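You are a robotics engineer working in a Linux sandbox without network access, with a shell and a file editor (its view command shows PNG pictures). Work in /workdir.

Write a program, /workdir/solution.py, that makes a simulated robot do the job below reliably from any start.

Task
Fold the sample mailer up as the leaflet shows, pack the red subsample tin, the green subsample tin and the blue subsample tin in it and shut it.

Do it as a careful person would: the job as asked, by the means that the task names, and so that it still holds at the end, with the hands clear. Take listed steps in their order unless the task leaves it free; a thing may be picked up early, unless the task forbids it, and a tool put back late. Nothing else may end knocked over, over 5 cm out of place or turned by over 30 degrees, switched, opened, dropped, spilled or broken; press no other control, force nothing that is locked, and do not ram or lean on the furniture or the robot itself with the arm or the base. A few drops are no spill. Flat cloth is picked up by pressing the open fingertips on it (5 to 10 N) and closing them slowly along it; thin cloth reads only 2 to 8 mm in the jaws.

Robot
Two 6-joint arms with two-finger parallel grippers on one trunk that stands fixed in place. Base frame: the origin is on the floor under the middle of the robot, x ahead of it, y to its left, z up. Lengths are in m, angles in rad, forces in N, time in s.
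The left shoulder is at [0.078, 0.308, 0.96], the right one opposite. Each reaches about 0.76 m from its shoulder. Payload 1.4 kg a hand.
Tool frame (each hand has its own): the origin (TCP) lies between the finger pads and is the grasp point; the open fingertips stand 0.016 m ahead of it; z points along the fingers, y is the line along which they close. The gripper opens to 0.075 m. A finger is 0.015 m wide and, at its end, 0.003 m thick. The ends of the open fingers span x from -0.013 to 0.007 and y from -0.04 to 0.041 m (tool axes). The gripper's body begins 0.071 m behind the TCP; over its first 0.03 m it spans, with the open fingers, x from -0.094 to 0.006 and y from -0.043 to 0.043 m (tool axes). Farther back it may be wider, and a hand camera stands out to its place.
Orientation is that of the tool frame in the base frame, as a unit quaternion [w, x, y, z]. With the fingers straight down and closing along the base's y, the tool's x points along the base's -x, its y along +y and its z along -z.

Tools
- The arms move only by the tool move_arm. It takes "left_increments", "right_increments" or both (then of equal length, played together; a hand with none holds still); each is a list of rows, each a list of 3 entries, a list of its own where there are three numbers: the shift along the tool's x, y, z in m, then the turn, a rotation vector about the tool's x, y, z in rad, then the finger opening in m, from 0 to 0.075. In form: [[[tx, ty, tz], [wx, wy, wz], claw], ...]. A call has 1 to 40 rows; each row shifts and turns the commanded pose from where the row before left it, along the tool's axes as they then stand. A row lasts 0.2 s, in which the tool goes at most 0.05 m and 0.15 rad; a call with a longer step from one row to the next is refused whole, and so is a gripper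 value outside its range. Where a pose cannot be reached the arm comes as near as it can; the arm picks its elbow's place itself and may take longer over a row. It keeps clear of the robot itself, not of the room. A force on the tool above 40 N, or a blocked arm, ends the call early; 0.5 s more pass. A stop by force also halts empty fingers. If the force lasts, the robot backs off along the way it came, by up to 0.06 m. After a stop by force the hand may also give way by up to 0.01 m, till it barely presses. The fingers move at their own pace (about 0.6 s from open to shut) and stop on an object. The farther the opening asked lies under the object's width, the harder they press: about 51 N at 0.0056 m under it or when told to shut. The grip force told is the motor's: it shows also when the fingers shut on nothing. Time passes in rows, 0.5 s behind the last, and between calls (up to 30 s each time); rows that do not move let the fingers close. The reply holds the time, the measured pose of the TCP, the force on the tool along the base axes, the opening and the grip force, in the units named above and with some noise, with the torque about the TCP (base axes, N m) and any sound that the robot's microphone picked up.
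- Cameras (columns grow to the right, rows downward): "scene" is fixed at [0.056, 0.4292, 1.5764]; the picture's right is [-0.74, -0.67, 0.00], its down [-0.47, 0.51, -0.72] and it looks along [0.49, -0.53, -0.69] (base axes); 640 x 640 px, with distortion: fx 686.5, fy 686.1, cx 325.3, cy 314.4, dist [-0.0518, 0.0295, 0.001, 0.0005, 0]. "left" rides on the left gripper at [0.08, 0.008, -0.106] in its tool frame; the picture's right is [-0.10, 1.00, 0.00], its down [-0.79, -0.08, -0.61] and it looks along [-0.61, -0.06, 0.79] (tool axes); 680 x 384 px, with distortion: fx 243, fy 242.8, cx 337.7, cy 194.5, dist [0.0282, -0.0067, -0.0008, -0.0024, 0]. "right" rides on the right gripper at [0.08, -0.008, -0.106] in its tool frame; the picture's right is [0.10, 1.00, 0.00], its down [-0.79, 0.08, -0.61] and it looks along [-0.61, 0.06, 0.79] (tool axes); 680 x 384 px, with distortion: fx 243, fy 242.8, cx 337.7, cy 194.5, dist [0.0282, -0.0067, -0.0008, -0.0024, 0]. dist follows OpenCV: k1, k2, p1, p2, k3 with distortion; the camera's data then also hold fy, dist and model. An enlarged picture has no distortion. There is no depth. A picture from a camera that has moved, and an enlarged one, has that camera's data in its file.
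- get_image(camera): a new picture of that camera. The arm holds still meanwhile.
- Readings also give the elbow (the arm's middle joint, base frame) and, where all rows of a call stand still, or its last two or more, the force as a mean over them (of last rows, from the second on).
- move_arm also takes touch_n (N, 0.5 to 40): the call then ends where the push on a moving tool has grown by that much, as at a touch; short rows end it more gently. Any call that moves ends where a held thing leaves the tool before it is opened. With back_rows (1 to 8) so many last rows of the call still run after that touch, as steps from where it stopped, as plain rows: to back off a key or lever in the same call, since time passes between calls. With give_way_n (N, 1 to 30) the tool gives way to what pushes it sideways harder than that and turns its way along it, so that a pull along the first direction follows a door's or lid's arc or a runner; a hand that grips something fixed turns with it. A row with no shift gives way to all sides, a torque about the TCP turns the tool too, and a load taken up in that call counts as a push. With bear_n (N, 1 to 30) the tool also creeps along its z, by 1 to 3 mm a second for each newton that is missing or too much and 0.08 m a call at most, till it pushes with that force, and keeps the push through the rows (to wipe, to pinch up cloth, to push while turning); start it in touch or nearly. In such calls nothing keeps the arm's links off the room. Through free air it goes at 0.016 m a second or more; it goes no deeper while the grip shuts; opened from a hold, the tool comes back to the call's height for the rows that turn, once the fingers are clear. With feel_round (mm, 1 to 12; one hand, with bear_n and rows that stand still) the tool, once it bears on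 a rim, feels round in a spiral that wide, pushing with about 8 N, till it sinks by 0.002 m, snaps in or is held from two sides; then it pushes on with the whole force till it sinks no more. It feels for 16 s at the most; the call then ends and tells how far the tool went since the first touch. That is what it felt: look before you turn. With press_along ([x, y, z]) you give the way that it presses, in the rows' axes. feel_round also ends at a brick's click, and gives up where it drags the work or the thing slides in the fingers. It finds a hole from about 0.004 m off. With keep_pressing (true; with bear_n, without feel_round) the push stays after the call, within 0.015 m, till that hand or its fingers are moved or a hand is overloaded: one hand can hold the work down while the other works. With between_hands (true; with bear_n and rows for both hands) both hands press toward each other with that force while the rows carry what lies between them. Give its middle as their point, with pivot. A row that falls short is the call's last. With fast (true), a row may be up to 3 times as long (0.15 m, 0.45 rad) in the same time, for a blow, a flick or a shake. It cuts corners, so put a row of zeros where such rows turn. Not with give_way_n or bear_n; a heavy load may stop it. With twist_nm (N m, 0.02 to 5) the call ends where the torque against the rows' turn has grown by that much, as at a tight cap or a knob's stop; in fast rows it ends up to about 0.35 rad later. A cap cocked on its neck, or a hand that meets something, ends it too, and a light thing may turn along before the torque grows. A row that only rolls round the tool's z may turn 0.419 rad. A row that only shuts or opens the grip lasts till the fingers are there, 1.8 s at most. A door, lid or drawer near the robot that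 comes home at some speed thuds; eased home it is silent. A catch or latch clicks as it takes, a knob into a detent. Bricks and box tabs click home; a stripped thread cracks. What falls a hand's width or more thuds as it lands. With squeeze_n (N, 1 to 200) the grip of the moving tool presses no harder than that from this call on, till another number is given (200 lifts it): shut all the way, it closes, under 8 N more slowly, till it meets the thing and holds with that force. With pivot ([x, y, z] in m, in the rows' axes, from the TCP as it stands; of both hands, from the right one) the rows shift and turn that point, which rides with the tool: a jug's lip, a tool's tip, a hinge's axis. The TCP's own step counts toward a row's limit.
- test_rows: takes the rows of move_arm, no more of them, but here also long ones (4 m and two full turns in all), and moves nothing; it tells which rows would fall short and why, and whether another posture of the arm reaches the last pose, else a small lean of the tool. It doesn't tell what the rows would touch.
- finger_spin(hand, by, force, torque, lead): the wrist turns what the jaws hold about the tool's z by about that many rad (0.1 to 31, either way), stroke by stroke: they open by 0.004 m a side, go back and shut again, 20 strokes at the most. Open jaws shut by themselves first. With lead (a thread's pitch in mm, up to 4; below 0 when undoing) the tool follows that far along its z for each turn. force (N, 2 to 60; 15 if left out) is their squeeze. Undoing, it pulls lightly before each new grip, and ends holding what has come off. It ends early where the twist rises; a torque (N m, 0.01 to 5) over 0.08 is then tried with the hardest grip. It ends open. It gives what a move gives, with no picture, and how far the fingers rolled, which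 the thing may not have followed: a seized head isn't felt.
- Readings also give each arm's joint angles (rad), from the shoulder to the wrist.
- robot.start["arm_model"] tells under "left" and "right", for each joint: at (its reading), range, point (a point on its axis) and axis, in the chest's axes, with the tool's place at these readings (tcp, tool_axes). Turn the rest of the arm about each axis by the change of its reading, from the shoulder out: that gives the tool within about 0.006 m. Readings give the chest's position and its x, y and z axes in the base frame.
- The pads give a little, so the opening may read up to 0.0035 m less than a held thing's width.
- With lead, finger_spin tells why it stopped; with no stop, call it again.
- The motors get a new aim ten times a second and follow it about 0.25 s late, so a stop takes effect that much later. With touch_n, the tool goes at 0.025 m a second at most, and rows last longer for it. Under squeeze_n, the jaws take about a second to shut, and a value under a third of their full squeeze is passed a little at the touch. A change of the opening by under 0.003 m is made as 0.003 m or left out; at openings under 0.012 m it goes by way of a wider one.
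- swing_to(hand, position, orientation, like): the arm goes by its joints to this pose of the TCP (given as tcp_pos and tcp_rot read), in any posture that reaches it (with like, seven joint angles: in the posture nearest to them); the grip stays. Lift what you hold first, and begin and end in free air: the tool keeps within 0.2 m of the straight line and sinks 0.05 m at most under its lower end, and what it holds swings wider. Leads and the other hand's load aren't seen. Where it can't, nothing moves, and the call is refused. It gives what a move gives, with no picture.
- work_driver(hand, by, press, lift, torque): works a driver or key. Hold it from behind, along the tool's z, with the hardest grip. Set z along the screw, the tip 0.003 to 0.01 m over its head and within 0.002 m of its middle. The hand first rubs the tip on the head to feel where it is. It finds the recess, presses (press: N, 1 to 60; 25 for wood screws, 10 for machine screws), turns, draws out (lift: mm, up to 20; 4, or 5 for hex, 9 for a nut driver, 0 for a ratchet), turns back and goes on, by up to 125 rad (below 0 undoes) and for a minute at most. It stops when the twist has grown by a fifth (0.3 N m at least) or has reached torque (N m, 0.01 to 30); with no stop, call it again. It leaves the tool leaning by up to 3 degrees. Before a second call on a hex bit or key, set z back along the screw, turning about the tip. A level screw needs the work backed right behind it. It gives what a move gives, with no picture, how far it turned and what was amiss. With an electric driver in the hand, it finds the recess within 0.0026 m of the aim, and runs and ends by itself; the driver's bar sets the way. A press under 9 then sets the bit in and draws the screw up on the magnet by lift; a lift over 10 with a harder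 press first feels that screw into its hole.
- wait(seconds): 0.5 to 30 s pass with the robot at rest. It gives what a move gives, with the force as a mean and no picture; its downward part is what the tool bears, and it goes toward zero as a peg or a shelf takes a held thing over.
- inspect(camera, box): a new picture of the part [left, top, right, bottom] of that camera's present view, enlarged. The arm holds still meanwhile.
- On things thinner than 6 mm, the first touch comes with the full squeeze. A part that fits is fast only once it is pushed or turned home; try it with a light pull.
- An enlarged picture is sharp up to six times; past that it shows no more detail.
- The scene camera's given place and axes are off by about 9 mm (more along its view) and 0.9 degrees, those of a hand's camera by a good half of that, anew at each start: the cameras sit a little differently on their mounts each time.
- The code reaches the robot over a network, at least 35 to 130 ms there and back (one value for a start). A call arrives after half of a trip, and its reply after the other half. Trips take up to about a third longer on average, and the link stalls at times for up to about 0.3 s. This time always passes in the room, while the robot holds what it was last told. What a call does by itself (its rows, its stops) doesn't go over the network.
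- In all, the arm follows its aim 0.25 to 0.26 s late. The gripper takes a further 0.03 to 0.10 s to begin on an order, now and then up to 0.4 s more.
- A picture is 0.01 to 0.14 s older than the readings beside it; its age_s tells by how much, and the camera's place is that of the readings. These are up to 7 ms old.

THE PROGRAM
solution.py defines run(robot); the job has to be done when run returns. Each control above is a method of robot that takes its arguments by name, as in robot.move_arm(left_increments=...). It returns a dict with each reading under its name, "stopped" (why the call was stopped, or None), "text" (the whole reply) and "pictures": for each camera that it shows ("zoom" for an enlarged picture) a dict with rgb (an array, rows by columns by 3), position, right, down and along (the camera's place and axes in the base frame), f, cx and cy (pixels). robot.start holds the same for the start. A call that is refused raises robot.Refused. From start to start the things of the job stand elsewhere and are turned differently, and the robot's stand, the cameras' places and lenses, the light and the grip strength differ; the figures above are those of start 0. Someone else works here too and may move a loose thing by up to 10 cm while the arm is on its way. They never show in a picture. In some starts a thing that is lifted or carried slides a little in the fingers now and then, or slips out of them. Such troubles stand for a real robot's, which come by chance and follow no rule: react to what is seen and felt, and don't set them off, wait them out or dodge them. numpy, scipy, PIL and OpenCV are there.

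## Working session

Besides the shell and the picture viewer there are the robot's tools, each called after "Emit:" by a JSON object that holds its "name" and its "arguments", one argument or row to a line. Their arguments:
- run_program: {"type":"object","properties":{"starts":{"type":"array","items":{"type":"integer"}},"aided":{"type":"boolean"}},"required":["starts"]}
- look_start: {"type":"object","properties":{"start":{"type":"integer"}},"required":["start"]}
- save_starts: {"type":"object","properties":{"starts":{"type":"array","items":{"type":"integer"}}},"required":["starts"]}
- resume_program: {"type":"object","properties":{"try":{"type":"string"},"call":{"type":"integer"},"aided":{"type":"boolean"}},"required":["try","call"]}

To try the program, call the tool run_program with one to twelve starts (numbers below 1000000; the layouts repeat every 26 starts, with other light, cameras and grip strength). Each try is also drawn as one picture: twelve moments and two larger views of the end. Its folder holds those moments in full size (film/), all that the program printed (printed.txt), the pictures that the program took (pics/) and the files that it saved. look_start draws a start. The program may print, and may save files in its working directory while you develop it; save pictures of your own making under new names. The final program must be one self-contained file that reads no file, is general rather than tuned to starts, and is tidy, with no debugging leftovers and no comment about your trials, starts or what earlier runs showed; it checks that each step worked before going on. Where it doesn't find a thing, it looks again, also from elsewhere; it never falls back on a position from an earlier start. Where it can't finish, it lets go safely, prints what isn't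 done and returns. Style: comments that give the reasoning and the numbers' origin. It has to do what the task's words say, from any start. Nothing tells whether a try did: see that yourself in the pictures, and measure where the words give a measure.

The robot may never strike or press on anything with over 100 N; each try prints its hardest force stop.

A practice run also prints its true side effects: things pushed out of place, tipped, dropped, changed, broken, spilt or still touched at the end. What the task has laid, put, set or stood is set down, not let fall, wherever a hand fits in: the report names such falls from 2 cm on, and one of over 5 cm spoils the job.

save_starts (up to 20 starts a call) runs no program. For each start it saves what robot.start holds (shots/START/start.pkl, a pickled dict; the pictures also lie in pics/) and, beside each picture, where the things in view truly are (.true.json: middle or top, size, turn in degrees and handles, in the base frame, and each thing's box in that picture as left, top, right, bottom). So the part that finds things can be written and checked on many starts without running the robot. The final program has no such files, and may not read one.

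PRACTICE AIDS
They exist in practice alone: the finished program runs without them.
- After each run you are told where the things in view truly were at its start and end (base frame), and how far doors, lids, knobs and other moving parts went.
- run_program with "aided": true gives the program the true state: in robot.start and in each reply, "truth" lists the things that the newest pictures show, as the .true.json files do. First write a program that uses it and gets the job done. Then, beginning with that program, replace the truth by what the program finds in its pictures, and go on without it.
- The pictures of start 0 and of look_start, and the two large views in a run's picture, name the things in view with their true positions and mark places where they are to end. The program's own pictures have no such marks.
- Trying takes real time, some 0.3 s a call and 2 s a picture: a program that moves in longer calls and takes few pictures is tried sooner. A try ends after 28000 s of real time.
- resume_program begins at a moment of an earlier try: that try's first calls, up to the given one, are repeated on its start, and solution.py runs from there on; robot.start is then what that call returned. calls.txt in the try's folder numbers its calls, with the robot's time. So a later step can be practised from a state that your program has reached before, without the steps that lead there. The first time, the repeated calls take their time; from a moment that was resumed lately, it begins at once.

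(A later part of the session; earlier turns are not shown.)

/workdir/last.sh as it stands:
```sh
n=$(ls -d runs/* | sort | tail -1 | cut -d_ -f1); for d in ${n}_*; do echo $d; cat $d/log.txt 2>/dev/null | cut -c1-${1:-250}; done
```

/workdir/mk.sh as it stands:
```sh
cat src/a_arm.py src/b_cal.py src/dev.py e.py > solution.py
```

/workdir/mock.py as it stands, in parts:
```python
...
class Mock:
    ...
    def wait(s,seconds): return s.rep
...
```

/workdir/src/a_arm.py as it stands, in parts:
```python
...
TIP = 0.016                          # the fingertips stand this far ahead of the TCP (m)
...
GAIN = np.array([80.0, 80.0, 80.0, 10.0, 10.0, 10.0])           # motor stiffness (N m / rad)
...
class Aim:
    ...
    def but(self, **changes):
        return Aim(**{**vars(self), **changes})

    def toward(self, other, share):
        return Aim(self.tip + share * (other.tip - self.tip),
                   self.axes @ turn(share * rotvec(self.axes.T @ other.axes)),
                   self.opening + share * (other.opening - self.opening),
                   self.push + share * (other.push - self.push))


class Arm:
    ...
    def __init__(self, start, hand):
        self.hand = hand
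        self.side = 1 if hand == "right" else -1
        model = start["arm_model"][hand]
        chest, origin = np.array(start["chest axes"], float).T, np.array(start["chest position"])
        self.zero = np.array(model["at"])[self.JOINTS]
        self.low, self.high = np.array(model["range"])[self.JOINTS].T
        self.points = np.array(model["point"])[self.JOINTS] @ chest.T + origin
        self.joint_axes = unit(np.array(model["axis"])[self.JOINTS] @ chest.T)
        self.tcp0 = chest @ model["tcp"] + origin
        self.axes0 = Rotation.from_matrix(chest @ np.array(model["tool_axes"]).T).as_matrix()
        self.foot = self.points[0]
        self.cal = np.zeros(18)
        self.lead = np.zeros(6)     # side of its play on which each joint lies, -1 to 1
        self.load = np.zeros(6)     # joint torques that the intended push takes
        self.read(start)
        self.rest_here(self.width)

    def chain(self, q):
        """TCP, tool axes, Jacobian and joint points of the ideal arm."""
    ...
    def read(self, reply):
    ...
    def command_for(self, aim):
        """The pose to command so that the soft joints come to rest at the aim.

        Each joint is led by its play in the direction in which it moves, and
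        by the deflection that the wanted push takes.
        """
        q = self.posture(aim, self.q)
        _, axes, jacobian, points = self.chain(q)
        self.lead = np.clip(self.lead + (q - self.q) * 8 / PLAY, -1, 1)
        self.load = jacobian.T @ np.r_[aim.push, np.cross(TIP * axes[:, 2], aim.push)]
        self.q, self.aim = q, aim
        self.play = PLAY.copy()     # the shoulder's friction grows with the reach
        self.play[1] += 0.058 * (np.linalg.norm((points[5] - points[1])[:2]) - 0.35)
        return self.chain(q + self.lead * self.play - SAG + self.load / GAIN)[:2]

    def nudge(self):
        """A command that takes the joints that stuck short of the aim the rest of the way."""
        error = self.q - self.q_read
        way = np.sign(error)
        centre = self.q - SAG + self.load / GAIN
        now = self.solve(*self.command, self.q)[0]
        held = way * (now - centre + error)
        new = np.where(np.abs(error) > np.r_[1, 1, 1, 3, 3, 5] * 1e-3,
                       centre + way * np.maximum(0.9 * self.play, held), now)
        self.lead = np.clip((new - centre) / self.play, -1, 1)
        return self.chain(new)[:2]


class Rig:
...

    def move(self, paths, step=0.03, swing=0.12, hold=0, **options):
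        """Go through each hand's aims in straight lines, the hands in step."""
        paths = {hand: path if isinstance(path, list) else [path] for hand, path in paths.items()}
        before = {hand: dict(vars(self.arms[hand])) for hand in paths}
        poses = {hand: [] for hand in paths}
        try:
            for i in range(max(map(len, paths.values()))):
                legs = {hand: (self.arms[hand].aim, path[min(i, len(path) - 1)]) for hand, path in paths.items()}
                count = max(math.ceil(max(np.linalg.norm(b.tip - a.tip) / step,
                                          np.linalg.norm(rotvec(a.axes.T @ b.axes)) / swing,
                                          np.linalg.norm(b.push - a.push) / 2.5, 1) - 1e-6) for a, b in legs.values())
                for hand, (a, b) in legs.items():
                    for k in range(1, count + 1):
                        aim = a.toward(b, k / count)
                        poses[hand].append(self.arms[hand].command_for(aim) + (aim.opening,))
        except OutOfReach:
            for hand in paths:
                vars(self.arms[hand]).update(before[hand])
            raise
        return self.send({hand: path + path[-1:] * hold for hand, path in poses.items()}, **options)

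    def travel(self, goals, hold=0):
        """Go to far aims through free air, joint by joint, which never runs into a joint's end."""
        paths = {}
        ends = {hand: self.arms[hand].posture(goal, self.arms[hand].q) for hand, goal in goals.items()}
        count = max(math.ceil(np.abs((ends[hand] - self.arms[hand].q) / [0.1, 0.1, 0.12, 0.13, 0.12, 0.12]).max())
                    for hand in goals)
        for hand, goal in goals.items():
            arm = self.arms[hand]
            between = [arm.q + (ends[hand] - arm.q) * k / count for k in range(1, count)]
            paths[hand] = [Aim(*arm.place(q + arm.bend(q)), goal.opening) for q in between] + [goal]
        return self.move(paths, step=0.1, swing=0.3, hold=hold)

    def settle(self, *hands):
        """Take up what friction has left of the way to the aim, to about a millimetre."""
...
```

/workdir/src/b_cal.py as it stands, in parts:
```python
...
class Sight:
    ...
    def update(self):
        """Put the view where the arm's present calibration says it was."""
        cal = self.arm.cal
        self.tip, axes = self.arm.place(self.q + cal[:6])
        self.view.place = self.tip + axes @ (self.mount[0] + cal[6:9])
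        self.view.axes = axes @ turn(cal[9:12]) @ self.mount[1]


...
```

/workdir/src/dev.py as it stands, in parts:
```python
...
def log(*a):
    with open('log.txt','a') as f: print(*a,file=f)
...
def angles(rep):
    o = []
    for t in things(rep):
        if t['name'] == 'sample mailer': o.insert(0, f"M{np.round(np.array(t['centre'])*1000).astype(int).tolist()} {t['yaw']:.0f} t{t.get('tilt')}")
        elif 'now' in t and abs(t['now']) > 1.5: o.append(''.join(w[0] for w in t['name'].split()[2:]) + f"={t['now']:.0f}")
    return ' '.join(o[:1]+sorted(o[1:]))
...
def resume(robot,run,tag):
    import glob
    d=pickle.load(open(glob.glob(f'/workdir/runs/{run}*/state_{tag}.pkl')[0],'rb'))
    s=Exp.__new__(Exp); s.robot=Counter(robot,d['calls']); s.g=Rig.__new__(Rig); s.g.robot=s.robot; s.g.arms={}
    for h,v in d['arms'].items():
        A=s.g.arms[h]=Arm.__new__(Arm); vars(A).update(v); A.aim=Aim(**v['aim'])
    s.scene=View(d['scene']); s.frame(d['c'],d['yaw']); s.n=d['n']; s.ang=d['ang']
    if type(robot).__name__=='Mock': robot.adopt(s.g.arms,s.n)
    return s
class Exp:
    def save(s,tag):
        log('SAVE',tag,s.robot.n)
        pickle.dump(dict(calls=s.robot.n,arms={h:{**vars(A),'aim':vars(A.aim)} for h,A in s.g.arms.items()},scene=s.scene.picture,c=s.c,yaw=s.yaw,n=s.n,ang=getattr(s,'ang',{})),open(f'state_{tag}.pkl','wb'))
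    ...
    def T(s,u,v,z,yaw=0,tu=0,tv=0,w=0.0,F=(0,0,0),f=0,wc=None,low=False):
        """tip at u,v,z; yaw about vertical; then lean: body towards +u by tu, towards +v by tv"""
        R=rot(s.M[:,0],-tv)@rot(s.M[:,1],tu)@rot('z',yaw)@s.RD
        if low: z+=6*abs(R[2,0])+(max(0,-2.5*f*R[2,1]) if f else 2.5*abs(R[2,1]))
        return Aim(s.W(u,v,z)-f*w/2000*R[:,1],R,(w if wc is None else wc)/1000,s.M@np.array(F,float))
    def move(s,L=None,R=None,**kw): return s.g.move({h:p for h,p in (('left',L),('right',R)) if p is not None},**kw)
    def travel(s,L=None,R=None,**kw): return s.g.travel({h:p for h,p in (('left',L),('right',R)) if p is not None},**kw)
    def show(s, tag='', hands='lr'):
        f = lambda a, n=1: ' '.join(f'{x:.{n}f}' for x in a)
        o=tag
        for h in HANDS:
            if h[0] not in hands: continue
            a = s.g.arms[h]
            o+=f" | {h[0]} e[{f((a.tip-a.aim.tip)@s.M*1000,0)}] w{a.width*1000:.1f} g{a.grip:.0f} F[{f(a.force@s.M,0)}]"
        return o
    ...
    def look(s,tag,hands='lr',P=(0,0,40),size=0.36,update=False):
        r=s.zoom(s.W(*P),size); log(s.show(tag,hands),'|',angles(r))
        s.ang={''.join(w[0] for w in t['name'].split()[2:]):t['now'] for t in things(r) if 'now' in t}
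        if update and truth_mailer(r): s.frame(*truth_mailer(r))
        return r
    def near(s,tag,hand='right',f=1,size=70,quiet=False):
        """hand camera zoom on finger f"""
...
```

```bash
cd /workdir && sh last.sh
```

```text
runs/029_start14
0 | r e[-4 -1 1] w75.0 g0 F[1 -4 3] [ 1.2 -3.5  2.6] fw=-0.0 depth 18.3 pen 0.1 M[415, -36, 741] -94 t0
5 | r e[-1 -4 -1] w75.0 g0 F[-1 -2 -5] [-1.1 -2.4 -4.9] fw=2.2 depth 16.2 pen -0.8 M[415, -36, 741] -94 t0 fw=2
10 | r e[-1 -5 -3] w75.0 g0 F[-1 -2 -6] [-0.8 -2.  -5.5] fw=2.7 depth 13.3 pen -0.5 M[415, -36, 741] -94 t0 fw=3
20 | r e[1 -10 -6] w75.0 g0 F[0 -3 -5] [ 0.1 -3.1 -5.4] fw=4.2 depth 7.2 pen -0.3 M[415, -36, 741] -94 t0 fw=4
30 | r e[2 -15 -9] w75.0 g0 F[-1 -4 -5] [-0.8 -4.3 -5.3] fw=6.3 depth 2.6 pen -0.2 M[415, -36, 742] -94 t0 fw=6
45 | r e[3 -23 -15] w75.0 g0 F[-0 -3 -7] [-0.5 -3.  -7.2] fw=9.9 depth -0.8 pen 1.1 M[416, -37, 742] -94 t0 fw=10
60 | r e[5 -19 -13] w75.0 g0 F[-1 -1 -4] [-0.6 -1.2 -4. ] fw=-0.0 depth -15.1 pen 22.8 M[419, -39, 741] -92 t0
90 | r e[-2 -1 0] w75.0 g0 F[2 -5 1] [ 2.3 -5.   0.8] fw=-0.0 depth -13.7 pen 69.0 M[419, -39, 741] -92 t0
SAVE b 21
110 | r e[-0 -1 0] w75.0 g0 F[2 -6 1] [ 2.4 -6.   1. ] fw=-0.0 depth -13.5 pen 79.5 M[419, -39, 741] -92 t0
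rest | r e[3 -3 -2] w75.0 g0 F[1 1 3] [0.7 1.  2.9] fw=-0.0 depth -13.3 pen 24.9 M[419, -39, 741] -92 t0
130 | r e[-0 -2 -0] w75.0 g0 F[2 -5 2] [ 2.4 -5.   1.8] fw=-0.0 depth -4.4 pen 88.5 M[419, -39, 741] -92 t0
rest | r e[4 -3 -0] w75.0 g0 F[0 4 0] [0.5 4.3 0.1] fw=-0.0 depth -19.8 pen 33.6 M[419, -39, 741] -92 t0
150 | r e[-3 -0 0] w75.0 g0 F[2 -5 2] [ 2.4 -5.4  1.5] fw=-0.0 depth 9.8 pen 95.7 M[419, -39, 741] -92 t0
rest | r e[2 -1 -0] w75.0 g0 F[-3 5 -2] [-2.9  5.2 -2.2] fw=-0.0 depth -20.8 pen 44.6 M[419, -38, 741] -92 t0
175 | r e[-1 -1 -0] w75.0 g0 F[2 -5 2] [ 1.7 -4.8  2.1] fw=-0.0 depth 25.1 pen 94.5 M[419, -38, 741] -92 t0
rest | r e[2 -2 -1] w75.0 g0 F[-2 5 -2] [-1.6  5.4 -2.4] fw=-0.0 depth -22.1 pen 54.9 M[419, -38, 741] -92 t0
SAVE c 37
```

```bash
cd /workdir && cat > e.py <<'E'
def run(robot):
    x=Exp(robot); T=x.T; A=x.g.arms['right']
    def Q(tv,F=0,z=2.8,wc=None,w=62,v=-48): return T(35,v,z,90,0,tv,w,(0,0,-F),f=-1,wc=wc,low=True)
    def rep(tag):
        r=x.robot.wait(seconds=0.5); A.read(r); tq=np.array(r['right_ft_torque'])
        far=A.tip-A.axes[:,1]*(A.width/2+0.002); tcp=A.tip-TIP*A.axes[:,2]
        m=(tq+np.cross(tcp-far,A.force))@x.M
        r=x.near(tag,quiet=True); log(x.show(tag,'r'),'M',np.round(m,2),'lean',round(math.degrees(math.asin(-A.axes[:,2]@x.M[:,1])),1),'far',np.round((far-x.c)@x.M*1000),angles(r))
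    x.travel(R=Q(-18,0,60,w=75)); x.move(R=Q(-18,0,12,w=75)); x.g.settle('right')
    x.move(R=[Q(-18,w=75),Q(-18,15,w=75)],step=0.005); x.save('a')
    x.move(R=[Q(-20,15,wc=75)]);
    for tv in (-10,0,10,20): x.move(R=[Q(tv,15,wc=75)],swing=0.05); rep(f'free {tv}')
    x.move(R=[Q(-18,15,w=75)],swing=0.05)
    x.move(R=[Q(-18,15,wc=0)],hold=5,squeeze_n=8); rep('sq')
    for tv in (-14,-10,-5,0,10,20): x.move(R=[Q(tv,15,wc=0)],swing=0.05); rep(f'{tv}')
    x.save('b')
    for tv in (10,0,-10): x.move(R=[Q(tv,15,wc=0)],swing=0.05); rep(f'{tv}')
E
sh mk.sh; python3 mock.py 14
```

```text
14 ok 19 30
```

Emit:
{"name": "run_program", "arguments": {
  "starts": [14],
  "aided": true
}}

```text
start 14: the program ran to its end; ended at 49 s after 49 calls; force stops 0; side effects: mailer is still touched; mailer front is still touched; picture: runs/030_start14/film.png
truly, at the start (base frame, m): sample mailer middle [0.415, -0.036, 0.741], turned -94.0 degrees; subsample tin middle [0.647, 0.247, 0.749], turned -32.0 degrees; sample mailer inside top [0.419, -0.037, 0.743], turned -94.0 degrees; subsample tin middle [0.669, 0.095, 0.749], turned 157.0 degrees; subsample tin middle [0.541, -0.316, 0.749], turned -140.0 degrees; sample mailer right front ear middle [0.329, -0.143, 0.741], turned to -0.0 degrees (shut 90.0, open 0.0); sample mailer right wall top middle [0.405, -0.191, 0.741], turned to -0.0 degrees (shut 90.0, open 0.0); sample mailer right outer wall middle [0.407, -0.158, 0.741], turned to -0.0 degrees (shut 90.0, open 0.0); sample mailer right inner wall middle [0.402, -0.222, 0.741], turned to -0.0 degrees (shut 90.0, open 0.0); sample mailer right back ear middle [0.486, -0.154, 0.741], turned to 0.0 degrees (shut 90.0, open 0.0); sample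 mailer front wall middle [0.335, -0.031, 0.741], turned to -0.0 degrees (shut 90.0, open 0.0); sample mailer back wall middle [0.496, -0.042, 0.741], turned to -0.0 degrees (shut 90.0, open 0.0); sample mailer right lid wing middle [0.568, -0.15, 0.741], turned to 0.0 degrees (shut 90.0, open 0.0); sample mailer left front ear middle [0.344, 0.081, 0.741], turned to -0.0 degrees (shut 90.0, open 0.0); sample mailer lid middle [0.574, -0.047, 0.741], turned to -0.0 degrees (shut 90.0, open 0.0); sample mailer left outer wall middle [0.423, 0.086, 0.741], turned to -0.0 degrees (shut 90.0, open 0.0)
truly, at the end (base frame, m): sample mailer middle [0.415, -0.036, 0.742], turned -94.0 degrees; subsample tin middle [0.647, 0.247, 0.749], turned -32.0 degrees; sample mailer inside top [0.419, -0.036, 0.744], turned -94.0 degrees; subsample tin middle [0.669, 0.095, 0.749], turned 157.0 degrees; subsample tin middle [0.541, -0.316, 0.749], turned -140.0 degrees; sample mailer front wall middle [0.335, -0.03, 0.746], turned to 10.1 degrees (shut 90.0, open 0.0); sample mailer right front ear middle [0.328, -0.143, 0.746], turned to 0.0 degrees (shut 90.0, open 0.0); sample mailer right outer wall middle [0.406, -0.158, 0.742], turned to 0.6 degrees (shut 90.0, open 0.0); sample mailer left front ear middle [0.344, 0.082, 0.746], turned to 0.0 degrees (shut 90.0, open 0.0); sample mailer right wall top middle [0.404, -0.19, 0.743], turned to -0.0 degrees (shut 90.0, open 0.0); sample mailer back wall middle [0.495, -0.041, 0.743], turned to -0.0 degrees (shut 90.0, open 0.0); sample mailer right inner wall middle [0.402, -0.222, 0.743], turned to -0.0 degrees (shut 90.0, open 0.0); sample mailer left outer wall middle [0.423, 0.086, 0.742], turned to 0.1 degrees (shut 90.0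, open 0.0); sample mailer right back ear middle [0.486, -0.153, 0.743], turned to 0.0 degrees (shut 90.0, open 0.0); sample mailer left wall top middle [0.425, 0.119, 0.742], turned to -0.0 degrees (shut 90.0, open 0.0); sample mailer left back ear middle [0.501, 0.071, 0.743], turned to 0.0 degrees (shut 90.0, open 0.0)
truly, parts that move: sample mailer right front ear turns from 90 (shut) to 0 (open) degrees: -0 at the start, -0 to -0 on the way, 0 at the end; sample mailer right wall top turns from 90 (shut) to 0 (open) degrees: -0 at the start, -0 to -0 on the way, -0 at the end; sample mailer right outer wall turns from 90 (shut) to 0 (open) degrees: -0 at the start, -0 to 0.6 on the way, 0.6 at the end; sample mailer right inner wall turns from 90 (shut) to 0 (open) degrees: -0 at the start, -0 to -0 on the way, -0 at the end; sample mailer right back ear turns from 90 (shut) to 0 (open) degrees: 0 at the start, 0 to 0 on the way, 0 at the end; sample mailer front wall turns from 90 (shut) to 0 (open) degrees: -0 at the start, -0 to 39.6 on the way, 10.1 at the end; sample mailer back wall turns from 90 (shut) to 0 (open) degrees: -0 at the start, -0 to -0 on the way, -0 at the end; sample mailer right lid wing turns from 90 (shut) to 0 (open) degrees: 0 at the start, 0 to 0 on the way, 0 at the end
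```

```bash
cd /workdir && sh last.sh
```

```text
runs/030_start14
start 14 True
SAVE a 5
free -10 | r e[-4 -7 -1] w74.8 g0 F[2 -8 16] M [0.25 0.1  0.08] lean -9.8 far [ 31. -46.   3.] M[415, -36, 741] -94 t0
free 0 | r e[-4 -7 1] w74.4 g0 F[2 -9 18] M [0.31 0.16 0.08] lean 0.4 far [ 31. -47.   3.] M[415, -36, 741] -94 t0
free 10 | r e[-4 -7 2] w74.2 g0 F[2 -8 17] M [0.37 0.14 0.  ] lean 10.6 far [ 31. -47.   3.] M[415, -36, 741] -94 t0
free 20 | r e[-4 -6 2] w74.0 g0 F[3 -9 18] M [0.38 0.3  0.1 ] lean 20.8 far [ 31. -47.   3.] M[415, -36, 741] -94 t0
sq | r e[-5 -0 1] w55.6 g6 F[3 -4 12] M [0.22 0.02 0.09] lean -18.4 far [ 30. -50.   3.] M[414, -36, 741] -94 t0
-14 | r e[-4 0 0] w55.6 g5 F[4 -8 17] M [0.33 0.11 0.07] lean -15.1 far [ 30. -49.   3.] M[414, -36, 741] -94 t0 fw=4
-10 | r e[-4 0 0] w55.2 g10 F[2 -6 16] M [0.44 0.07 0.06] lean -11.5 far [ 31. -49.   3.] M[414, -36, 741] -94 t0 fw=8
-5 | r e[-4 -0 -0] w54.8 g9 F[1 -8 16] M [0.53 0.01 0.05] lean -6.4 far [ 30. -50.   3.] M[414, -36, 741] -94 t0 fw=13
0 | r e[-4 -0 -0] w54.8 g8 F[3 -9 17] M [0.56 0.1  0.12] lean -1.0 far [ 31. -50.   3.] M[414, -36, 741] -94 t0 fw=19
10 | r e[-4 -0 -1] w54.2 g6 F[3 -8 16] M [0.58 0.13 0.07] lean 9.2 far [ 31. -50.   3.] M[414, -36, 741] -94 t0 fw=29
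20 | r e[-5 -1 -2] w53.8 g4 F[3 -8 17] M [0.52 0.15 0.08] lean 19.2 far [ 30. -50.   3.] M[415, -36, 741] -94 t0 fw=40
SAVE b 40
10 | r e[-3 0 -2] w54.2 g6 F[-3 2 12] M [0.05 0.07 0.03] lean 9.0 far [ 32. -49.   2.] M[415, -36, 741] -94 t0 fw=29
0 | r e[-4 0 -1] w54.4 g8 F[-1 1 12] M [-0.    0.03  0.07] lean -0.8 far [ 31. -50.   2.] M[415, -36, 741] -94 t0 fw=19
-10 | r e[-4 -0 -0] w54.2 g6 F[-2 1 11] M [-0.09  0.01  0.07] lean -10.7 far [ 31. -50.   2.] M[415, -36, 742] -94 t1 fw=10
```

```bash
cd /workdir && cat > e.py <<'E'
def run(robot):
    x=resume(robot,'030','b'); T=x.T; A=x.g.arms['right']
    x.move(R=A.aim.but(opening=0.075),hold=3); x.move(R=[A.aim.but(push=(0,0,0)),A.aim.but(push=(0,0,0),tip=A.aim.tip+[0,0,0.04])]); x.look('rest',update=True)
    H=lambda z,F=0:T(-55,45,z,-90,-30,0,66,(0,0,-F),low=True)
    P=lambda v,z,F=(0,0,0),tv=-25:T(55,v,z,90,25,tv,75,F,f=1)
    def arc(th,r,F,tv=-25):
        t=math.radians(th); return P(-51.5-r*math.cos(t)-1.4*math.sin(t),1.4+r*math.sin(t)-1.4*math.cos(t),(0,F*math.sin(t),F*math.cos(t)),tv)
    def edge(th,depth,F,N,tv=-25):
        t=math.radians(th); l=math.radians(-tv); r=57.8
        return P(-51.5-r*math.cos(t)-1.4*math.sin(t)+depth*math.sin(l),1.4+r*math.sin(t)-1.4*math.cos(t)-depth*math.cos(l),(0,F*math.sin(t)+N*math.cos(t),F*math.cos(t)-N*math.sin(t)),tv=tv)
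    x.move(R=P(-125,50)); x.travel(L=H(60)); x.move(L=H(10),R=P(-120,-8)); x.g.settle('left')
    x.move(L=[H(2.8),H(2.8,20)],step=0.005); x.save('a')
    a=x.ang['fw']
    x.move(R=[edge(a,20,0,0),edge(a,20,0,2),edge(35,20,2.5,2)],step=0.006); x.look('35')
    x.move(R=[edge(50,20,2.5,1),arc(65,40,3),arc(80,42,3.3),arc(90,42,3.3)],step=0.008); x.look('90'); x.save('b')
    last=90
    for top in (90,110,130,150,175):
        if top>90: x.move(R=[arc(t,42,3.3,-20) for t in list(range(last+30,top,15))+[top]],step=0.01); x.look(f'{top}')
        last=int(0.64*top-12)-20
        x.move(R=[arc(t,42,0,-20) for t in list(range(top-20,last,-15))+[last]],step=0.015); x.look('rest')
    x.save('c')
E
sh mk.sh; python3 mock.py 14
```

```text
14 ok 18 41
```

Emit:
{"name": "resume_program", "arguments": {
  "try": "030_start14",
  "call": 40,
  "aided": true
}}

```text
start 14: the program ran to its end; ended at 84 s after 31 calls; force stops 0; side effects: mailer is still touched; mailer front is still touched; mailer back is still touched; picture: runs/031_start14/film.png
truly, at the start (base frame, m): sample mailer middle [0.415, -0.036, 0.741], turned -94.0 degrees; subsample tin middle [0.647, 0.247, 0.749], turned -32.0 degrees; sample mailer inside top [0.419, -0.037, 0.743], turned -94.0 degrees; subsample tin middle [0.669, 0.095, 0.749], turned 157.0 degrees; subsample tin middle [0.541, -0.316, 0.749], turned -140.0 degrees; sample mailer right front ear middle [0.329, -0.143, 0.741], turned to -0.0 degrees (shut 90.0, open 0.0); sample mailer right wall top middle [0.405, -0.191, 0.741], turned to -0.0 degrees (shut 90.0, open 0.0); sample mailer right outer wall middle [0.407, -0.158, 0.741], turned to -0.0 degrees (shut 90.0, open 0.0); sample mailer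 right inner wall middle [0.402, -0.222, 0.741], turned to -0.0 degrees (shut 90.0, open 0.0); sample mailer right back ear middle [0.486, -0.154, 0.741], turned to 0.0 degrees (shut 90.0, open 0.0); sample mailer front wall middle [0.335, -0.031, 0.741], turned to -0.0 degrees (shut 90.0, open 0.0); sample mailer back wall middle [0.496, -0.042, 0.741], turned to -0.0 degrees (shut 90.0, open 0.0); sample mailer right lid wing middle [0.568, -0.15, 0.741], turned to 0.0 degrees (shut 90.0, open 0.0); sample mailer left front ear middle [0.344, 0.081, 0.741], turned to -0.0 degrees (shut 90.0, open 0.0); sample mailer lid middle [0.574, -0.047, 0.741], turned to -0.0 degrees (shut 90.0, open 0.0); sample mailer left outer wall middle [0.423, 0.086, 0.741], turned to -0.0 degrees (shut 90.0, open 0.0)
truly, at the end (base frame, m): sample mailer middle [0.418, -0.037, 0.741], turned -93.0 degrees; subsample tin middle [0.647, 0.247, 0.749], turned -32.0 degrees; sample mailer inside top [0.422, -0.038, 0.743], turned -93.0 degrees; subsample tin middle [0.669, 0.095, 0.749], turned 157.0 degrees; subsample tin middle [0.541, -0.316, 0.749], turned -140.0 degrees; sample mailer right front ear middle [0.348, -0.147, 0.766], turned to 0.0 degrees (shut 90.0, open 0.0); sample mailer left back ear middle [0.502, 0.071, 0.742], turned to 0.2 degrees (shut 90.0, open 0.0); sample mailer left outer wall middle [0.423, 0.085, 0.742], turned to 0.1 degrees (shut 90.0, open 0.0); sample mailer back wall middle [0.498, -0.041, 0.741], turned to 0.0 degrees (shut 90.0, open 0.0); sample mailer front wall middle [0.352, -0.034, 0.767], turned to 61.2 degrees (shut 90.0, open 0.0); sample mailer right outer wall middle [0.412, -0.16, 0.742], turned to 0.4 degrees (shut 90.0, open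 0.0); sample mailer left wall top middle [0.425, 0.117, 0.742], turned to -0.0 degrees (shut 90.0, open 0.0); sample mailer right wall top middle [0.411, -0.192, 0.742], turned to -0.0 degrees (shut 90.0, open 0.0); sample mailer left front ear middle [0.358, 0.078, 0.766], turned to 0.0 degrees (shut 90.0, open 0.0); sample mailer left lid wing middle [0.582, 0.058, 0.742], turned to 0.2 degrees (shut 90.0, open 0.0); sample mailer left inner wall middle [0.426, 0.149, 0.742], turned to -0.0 degrees (shut 90.0, open 0.0)
truly, parts that move: sample mailer right front ear turns from 90 (shut) to 0 (open) degrees: -0 at the start, -0 to -0 on the way, 0 at the end; sample mailer right wall top turns from 90 (shut) to 0 (open) degrees: -0 at the start, -0 to -0 on the way, -0 at the end; sample mailer right outer wall turns from 90 (shut) to 0 (open) degrees: -0 at the start, -0 to 0.6 on the way, 0.4 at the end; sample mailer right inner wall turns from 90 (shut) to 0 (open) degrees: -0 at the start, -0 to -0 on the way, -0 at the end; sample mailer right back ear turns from 90 (shut) to 0 (open) degrees: 0 at the start, 0 to 0.1 on the way, 0.1 at the end; sample mailer front wall turns from 90 (shut) to 0 (open) degrees: -0 at the start, -0 to 76 on the way, 61.2 at the end; sample mailer back wall turns from 90 (shut) to 0 (open) degrees: -0 at the start, -0 to 0.1 on the way, 0 at the end; sample mailer right lid wing turns from 90 (shut) to 0 (open) degrees: 0 at the start, 0 to 0 on the way, 0 at the end
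```

```bash
cd /workdir && sh last.sh
```

```text
runs/031_start14
rest | l e[-0 -0 -0] w75.0 g0 F[0 -0 0] | r e[-7 -0 2] w74.8 g0 F[0 -1 -1] | M[415, -36, 742] -94 t0 fw=16
SAVE a 49
35 | l e[2 -4 -3] w66.0 g0 F[1 -0 24] | r e[-3 -2 -1] w75.0 g1 F[-2 -5 -6] | M[415, -36, 742] -94 t0 fw=34
90 | l e[2 -3 -3] w66.0 g0 F[1 -0 23] | r e[-1 -13 -7] w75.0 g1 F[2 -9 1] | M[417, -37, 742] -93 t0 fw=68
SAVE b 53
rest | l e[2 -3 -3] w66.0 g0 F[-0 -0 24] | r e[3 -4 -1] w74.8 g0 F[2 1 3] | M[417, -37, 741] -93 t0 fw=32
110 | l e[2 -3 -4] w66.0 g0 F[0 0 23] | r e[0 -20 -9] w75.0 g1 F[2 -11 3] | M[417, -37, 741] -93 t0 fw=75
rest | l e[2 -3 -3] w66.0 g0 F[1 -0 24] | r e[3 -4 -4] w74.8 g1 F[1 0 3] | M[417, -37, 741] -93 t0 fw=39
130 | l e[2 -3 -3] w66.0 g0 F[1 0 22] | r e[2 -28 -14] w75.0 g1 F[2 -12 2] | M[417, -37, 741] -93 t0 fw=76
rest | l e[2 -3 -3] w66.0 g0 F[-0 0 24] | r e[5 -6 -5] w74.8 g0 F[-2 4 -3] | M[417, -37, 741] -93 t0 fw=47
150 | l e[2 -3 -4] w66.0 g0 F[1 1 23] | r e[3 -34 -19] w75.0 g2 F[1 -10 3] | M[417, -37, 741] -93 t0 fw=74
rest | l e[1 -3 -4] w66.0 g0 F[0 0 23] | r e[7 -7 -6] w74.8 g0 F[-1 5 -2] | M[417, -37, 741] -93 t0 fw=54
175 | l e[1 -3 -4] w66.0 g0 F[1 1 23] | r e[4 -37 -9] w75.0 g1 F[4 -13 13] | M[418, -37, 741] -93 t0 fw=75
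rest | l e[1 -3 -4] w66.0 g0 F[1 1 24] | r e[7 -11 -9] w74.8 g1 F[-3 4 -2] | M[418, -37, 741] -93 t0 fw=61
SAVE c 71
```

```bash
cd /workdir && python3 - <<'E'
s=open('src/a_arm.py').read()
s=s.replace("""        self.load = np.zeros(6)     # joint torques that the intended push takes
""","""        self.load = np.zeros(6)     # joint torques that the intended push takes
        self.extra = np.zeros(6)    # further torques, learnt from how far the hand lags
""")
s=s.replace("np.cross(TIP * axes[:, 2], aim.push)]\n","np.cross(TIP * axes[:, 2], aim.push)] + self.extra\n")
s=s.replace("""    def nudge(self):""","""    def effort(self, torques):
        \"\"\"The force at the fingertips that joint torques stand for (N).\"\"\"
        return np.linalg.lstsq(self.chain(self.q)[2].T, torques, rcond=1e-3)[0][:3]

    def learn(self, most):
        \"\"\"Lean on harder by what the hand lags, up to a force of most newtons.\"\"\"
        self.extra = self.extra + 0.8 * GAIN * (self.q - self.q_read)
        self.extra *= min(1, most / max(np.linalg.norm(self.effort(self.extra)), 1e-6))

    def nudge(self):""")
s=s.replace("def move(self, paths, step=0.03, swing=0.12, hold=0, **options):","def move(self, paths, step=0.03, swing=0.12, hold=0, leaning=False, **options):")
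s=s.replace("""                        aim = a.toward(b, k / count)
""","""                        aim = a.toward(b, k / count)
                        if not leaning:
                            self.arms[hand].extra = before[hand]["extra"] * (1 - k / count) * (i == 0)
""")
s=s.replace("""    def travel(self""","""    def follow(self, hand, path, most=6.0, within=0.006, watch=None, **options):
        \"\"\"Keep a hand to a path against an uncertain load: sideways it gives 8 mm for each newton.\"\"\"
        arm = self.arms[hand]
        for aim in path:
            for _ in range(3):
                stop = self.move({hand: aim}, leaning=True, **options)
                if stop:
                    return stop
                miss = np.linalg.norm(arm.tip - aim.tip)
                arm.learn(most)
                if miss < within:
                    break
            if watch:
                watch(aim)
        return None

    def travel(self""")
open('src/a_arm.py','w').write(s)
s=open('src/dev.py').read()
s=s.replace("vars(A).update(v);","A.extra=np.zeros(6); vars(A).update(v);")
s=s.replace("""F[{f(a.force@s.M,0)}]\"""","""F[{f(a.force@s.M,0)}] P[{f(a.effort(a.load)@s.M,1)}]\"""")
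open('src/dev.py','w').write(s)
E
cat > e.py <<'E'
def run(robot):
    x=resume(robot,'031','a'); T=x.T; A=x.g.arms['right']
    P=lambda v,z,F=(0,0,0),tv=-25:T(55,v,z,90,25,tv,75,F,f=1)
    def arc(th,r,F,tv=-25):
        t=math.radians(th); return P(-51.5-r*math.cos(t)-1.4*math.sin(t),1.4+r*math.sin(t)-1.4*math.cos(t),(0,F*math.sin(t),F*math.cos(t)),tv)
    def edge(th,depth,F,N,tv=-25):
        t=math.radians(th); l=math.radians(-tv); r=57.8
        return P(-51.5-r*math.cos(t)-1.4*math.sin(t)+depth*math.sin(l),1.4+r*math.sin(t)-1.4*math.cos(t)-depth*math.cos(l),(0,F*math.sin(t)+N*math.cos(t),F*math.cos(t)-N*math.sin(t)),tv=tv)
    a=x.ang['fw']
    x.move(R=[edge(a,15,0,0),edge(a,15,0,2),edge(35,15,3,2),edge(50,15,3,1.5)],step=0.006); x.look('50','r')
    x.g.follow('right',[arc(t,46,4) for t in (65,78,90)],step=0.008); x.look('90','r')
    last=60
    for top in (90,110,130,150,175):
        if top>90: x.g.follow('right',[arc(t,46,4,-20) for t in list(range(last+35,top-5,15))+[top,top]],step=0.01); x.look(f'{top}','r')
        last=int(0.64*top-12)-20
        x.move(R=[arc(t,46,0,-20) for t in list(range(top-30,last,-15))+[last]],step=0.015); x.look('rest','r')
        x.save(f'c{top}')
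E
sh mk.sh; python3 mock.py 14
```

```text
14 ok 60 60
```

Emit:
{"name": "resume_program", "arguments": {
  "try": "031_start14",
  "call": 49,
  "aided": true
}}

```text
start 14: the program ran to its end; ended at 121 s after 74 calls; force stops 0; side effects: mailer is still touched; mailer back is still touched; picture: runs/032_start14/film.png
truly, at the start (base frame, m): sample mailer middle [0.415, -0.036, 0.741], turned -94.0 degrees; subsample tin middle [0.647, 0.247, 0.749], turned -32.0 degrees; sample mailer inside top [0.419, -0.037, 0.743], turned -94.0 degrees; subsample tin middle [0.669, 0.095, 0.749], turned 157.0 degrees; subsample tin middle [0.541, -0.316, 0.749], turned -140.0 degrees; sample mailer right front ear middle [0.329, -0.143, 0.741], turned to -0.0 degrees (shut 90.0, open 0.0); sample mailer right wall top middle [0.405, -0.191, 0.741], turned to -0.0 degrees (shut 90.0, open 0.0); sample mailer right outer wall middle [0.407, -0.158, 0.741], turned to -0.0 degrees (shut 90.0, open 0.0); sample mailer right inner wall middle [0.402, -0.222, 0.741], turned to -0.0 degrees (shut 90.0, open 0.0); sample mailer right back ear middle [0.486, -0.154, 0.741], turned to 0.0 degrees (shut 90.0, open 0.0); sample mailer front wall middle [0.335, -0.031, 0.741], turned to -0.0 degrees (shut 90.0, open 0.0); sample mailer back wall middle [0.496, -0.042, 0.741], turned to -0.0 degrees (shut 90.0, open 0.0); sample mailer right lid wing middle [0.568, -0.15, 0.741], turned to 0.0 degrees (shut 90.0, open 0.0); sample mailer left front ear middle [0.344, 0.081, 0.741], turned to -0.0 degrees (shut 90.0, open 0.0); sample mailer lid middle [0.574, -0.047, 0.741], turned to -0.0 degrees (shut 90.0, open 0.0); sample mailer left outer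 wall middle [0.423, 0.086, 0.741], turned to -0.0 degrees (shut 90.0, open 0.0)
truly, at the end (base frame, m): sample mailer middle [0.417, -0.037, 0.741], turned -93.0 degrees; subsample tin middle [0.647, 0.247, 0.749], turned -32.0 degrees; sample mailer inside top [0.421, -0.037, 0.743], turned -93.0 degrees; subsample tin middle [0.669, 0.095, 0.749], turned 157.0 degrees; subsample tin middle [0.541, -0.316, 0.749], turned -140.0 degrees; sample mailer left back ear middle [0.502, 0.071, 0.742], turned to 0.1 degrees (shut 90.0, open 0.0); sample mailer right front ear middle [0.347, -0.14, 0.77], turned to -41.7 degrees (shut 90.0, open 0.0); sample mailer left outer wall middle [0.424, 0.085, 0.742], turned to 0.1 degrees (shut 90.0, open 0.0); sample mailer back wall middle [0.498, -0.041, 0.741], turned to 0.0 degrees (shut 90.0, open 0.0); sample mailer front wall middle [0.368, -0.034, 0.77], turned to 94.2 degrees (shut 90.0, open 0.0); sample mailer right outer wall middle [0.41, -0.159, 0.742], turned to 0.1 degrees (shut 90.0, open 0.0); sample mailer left wall top middle [0.425, 0.118, 0.742], turned to -0.0 degrees (shut 90.0, open 0.0); sample mailer left front ear middle [0.359, 0.073, 0.77], turned to -41.7 degrees (shut 90.0, open 0.0); sample mailer right wall top middle [0.409, -0.192, 0.742], turned to -0.0 degrees (shut 90.0, open 0.0); sample mailer left lid wing middle [0.582, 0.057, 0.742], turned to 0.2 degrees (shut 90.0, open 0.0); sample mailer left inner wall middle [0.427, 0.149, 0.742], turned to -0.0 degrees (shut 90.0, open 0.0)
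truly, parts that move: sample mailer right front ear turns from 90 (shut) to 0 (open) degrees: -0 at the start, -77.7 to -0 on the way, -41.7 at the end; sample mailer right wall top turns from 90 (shut) to 0 (open) degrees: -0 at the start, -0 to -0 on the way, -0 at the end; sample mailer right outer wall turns from 90 (shut) to 0 (open) degrees: -0 at the start, -0 to 0.6 on the way, 0.1 at the end; sample mailer right inner wall turns from 90 (shut) to 0 (open) degrees: -0 at the start, -0 to -0 on the way, -0 at the end; sample mailer right back ear turns from 90 (shut) to 0 (open) degrees: 0 at the start, 0 to 0.1 on the way, 0.1 at the end; sample mailer front wall turns from 90 (shut) to 0 (open) degrees: -0 at the start, -0 to 161 on the way, 94.2 at the end; sample mailer back wall turns from 90 (shut) to 0 (open) degrees: -0 at the start, -0 to 0.6 on the way, 0 at the end; sample mailer right lid wing turns from 90 (shut) to 0 (open) degrees: 0 at the start, 0 to 0 on the way, 0 at the end
```

```bash
cd /workdir && sh last.sh
```

```text
runs/032_start14
50 | r e[-3 -5 -3] w75.0 g1 F[-1 -5 -6] P[0.0 3.3 0.8] | M[415, -36, 742] -94 t0 fw=45
90 | r e[-1 -2 -1] w75.0 g1 F[1 -9 -2] P[1.1 6.8 2.3] | M[416, -37, 742] -93 t0 fw=87
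rest | r e[3 -1 -2] w74.8 g0 F[2 2 3] P[0.0 0.0 0.0] | M[416, -37, 741] -93 t0 fw=42
SAVE c90 57
110 | r e[-0 -2 -2] w75.0 g1 F[0 -8 1] P[2.7 2.9 -0.8] | M[417, -37, 741] -93 t0 fw=106
rest | r e[2 -3 -0] w74.8 g0 F[2 1 4] P[0.0 0.0 0.0] | M[417, -37, 741] -93 t0 fw=55
SAVE c110 70
130 | r e[-1 -2 -3] w75.0 g1 F[0 -8 2] P[3.1 1.3 -2.4] | M[417, -37, 741] -93 t0 fw=129
rest | r e[2 -1 -2] w74.8 g0 F[-2 5 -2] P[0.0 0.0 0.0] | M[417, -37, 741] -93 t0 fw=67
SAVE c130 82
150 | r e[1 -6 -2] w75.0 g1 F[5 -9 12] P[-0.1 4.4 -9.0] | M[417, -37, 741] -93 t0 fw=146 lfe=-26 rfe=-26
rest | r e[1 -1 -1] w74.8 g0 F[-2 4 -2] P[0.0 0.0 0.0] | M[417, -37, 741] -93 t0 fw=83 lfe=-8 rfe=-8
SAVE c150 101
175 | r e[1 -10 8] w74.8 g0 F[5 -6 23] P[0.5 -0.5 -9.9] | M[417, -37, 741] -93 t0 fw=161 lfe=-78 rfe=-78
rest | r e[1 -1 -1] w74.8 g0 F[-2 6 -2] P[0.0 0.0 0.0] | M[417, -37, 741] -93 t0 fw=94 lfe=-42 rfe=-42
SAVE c175 123
```

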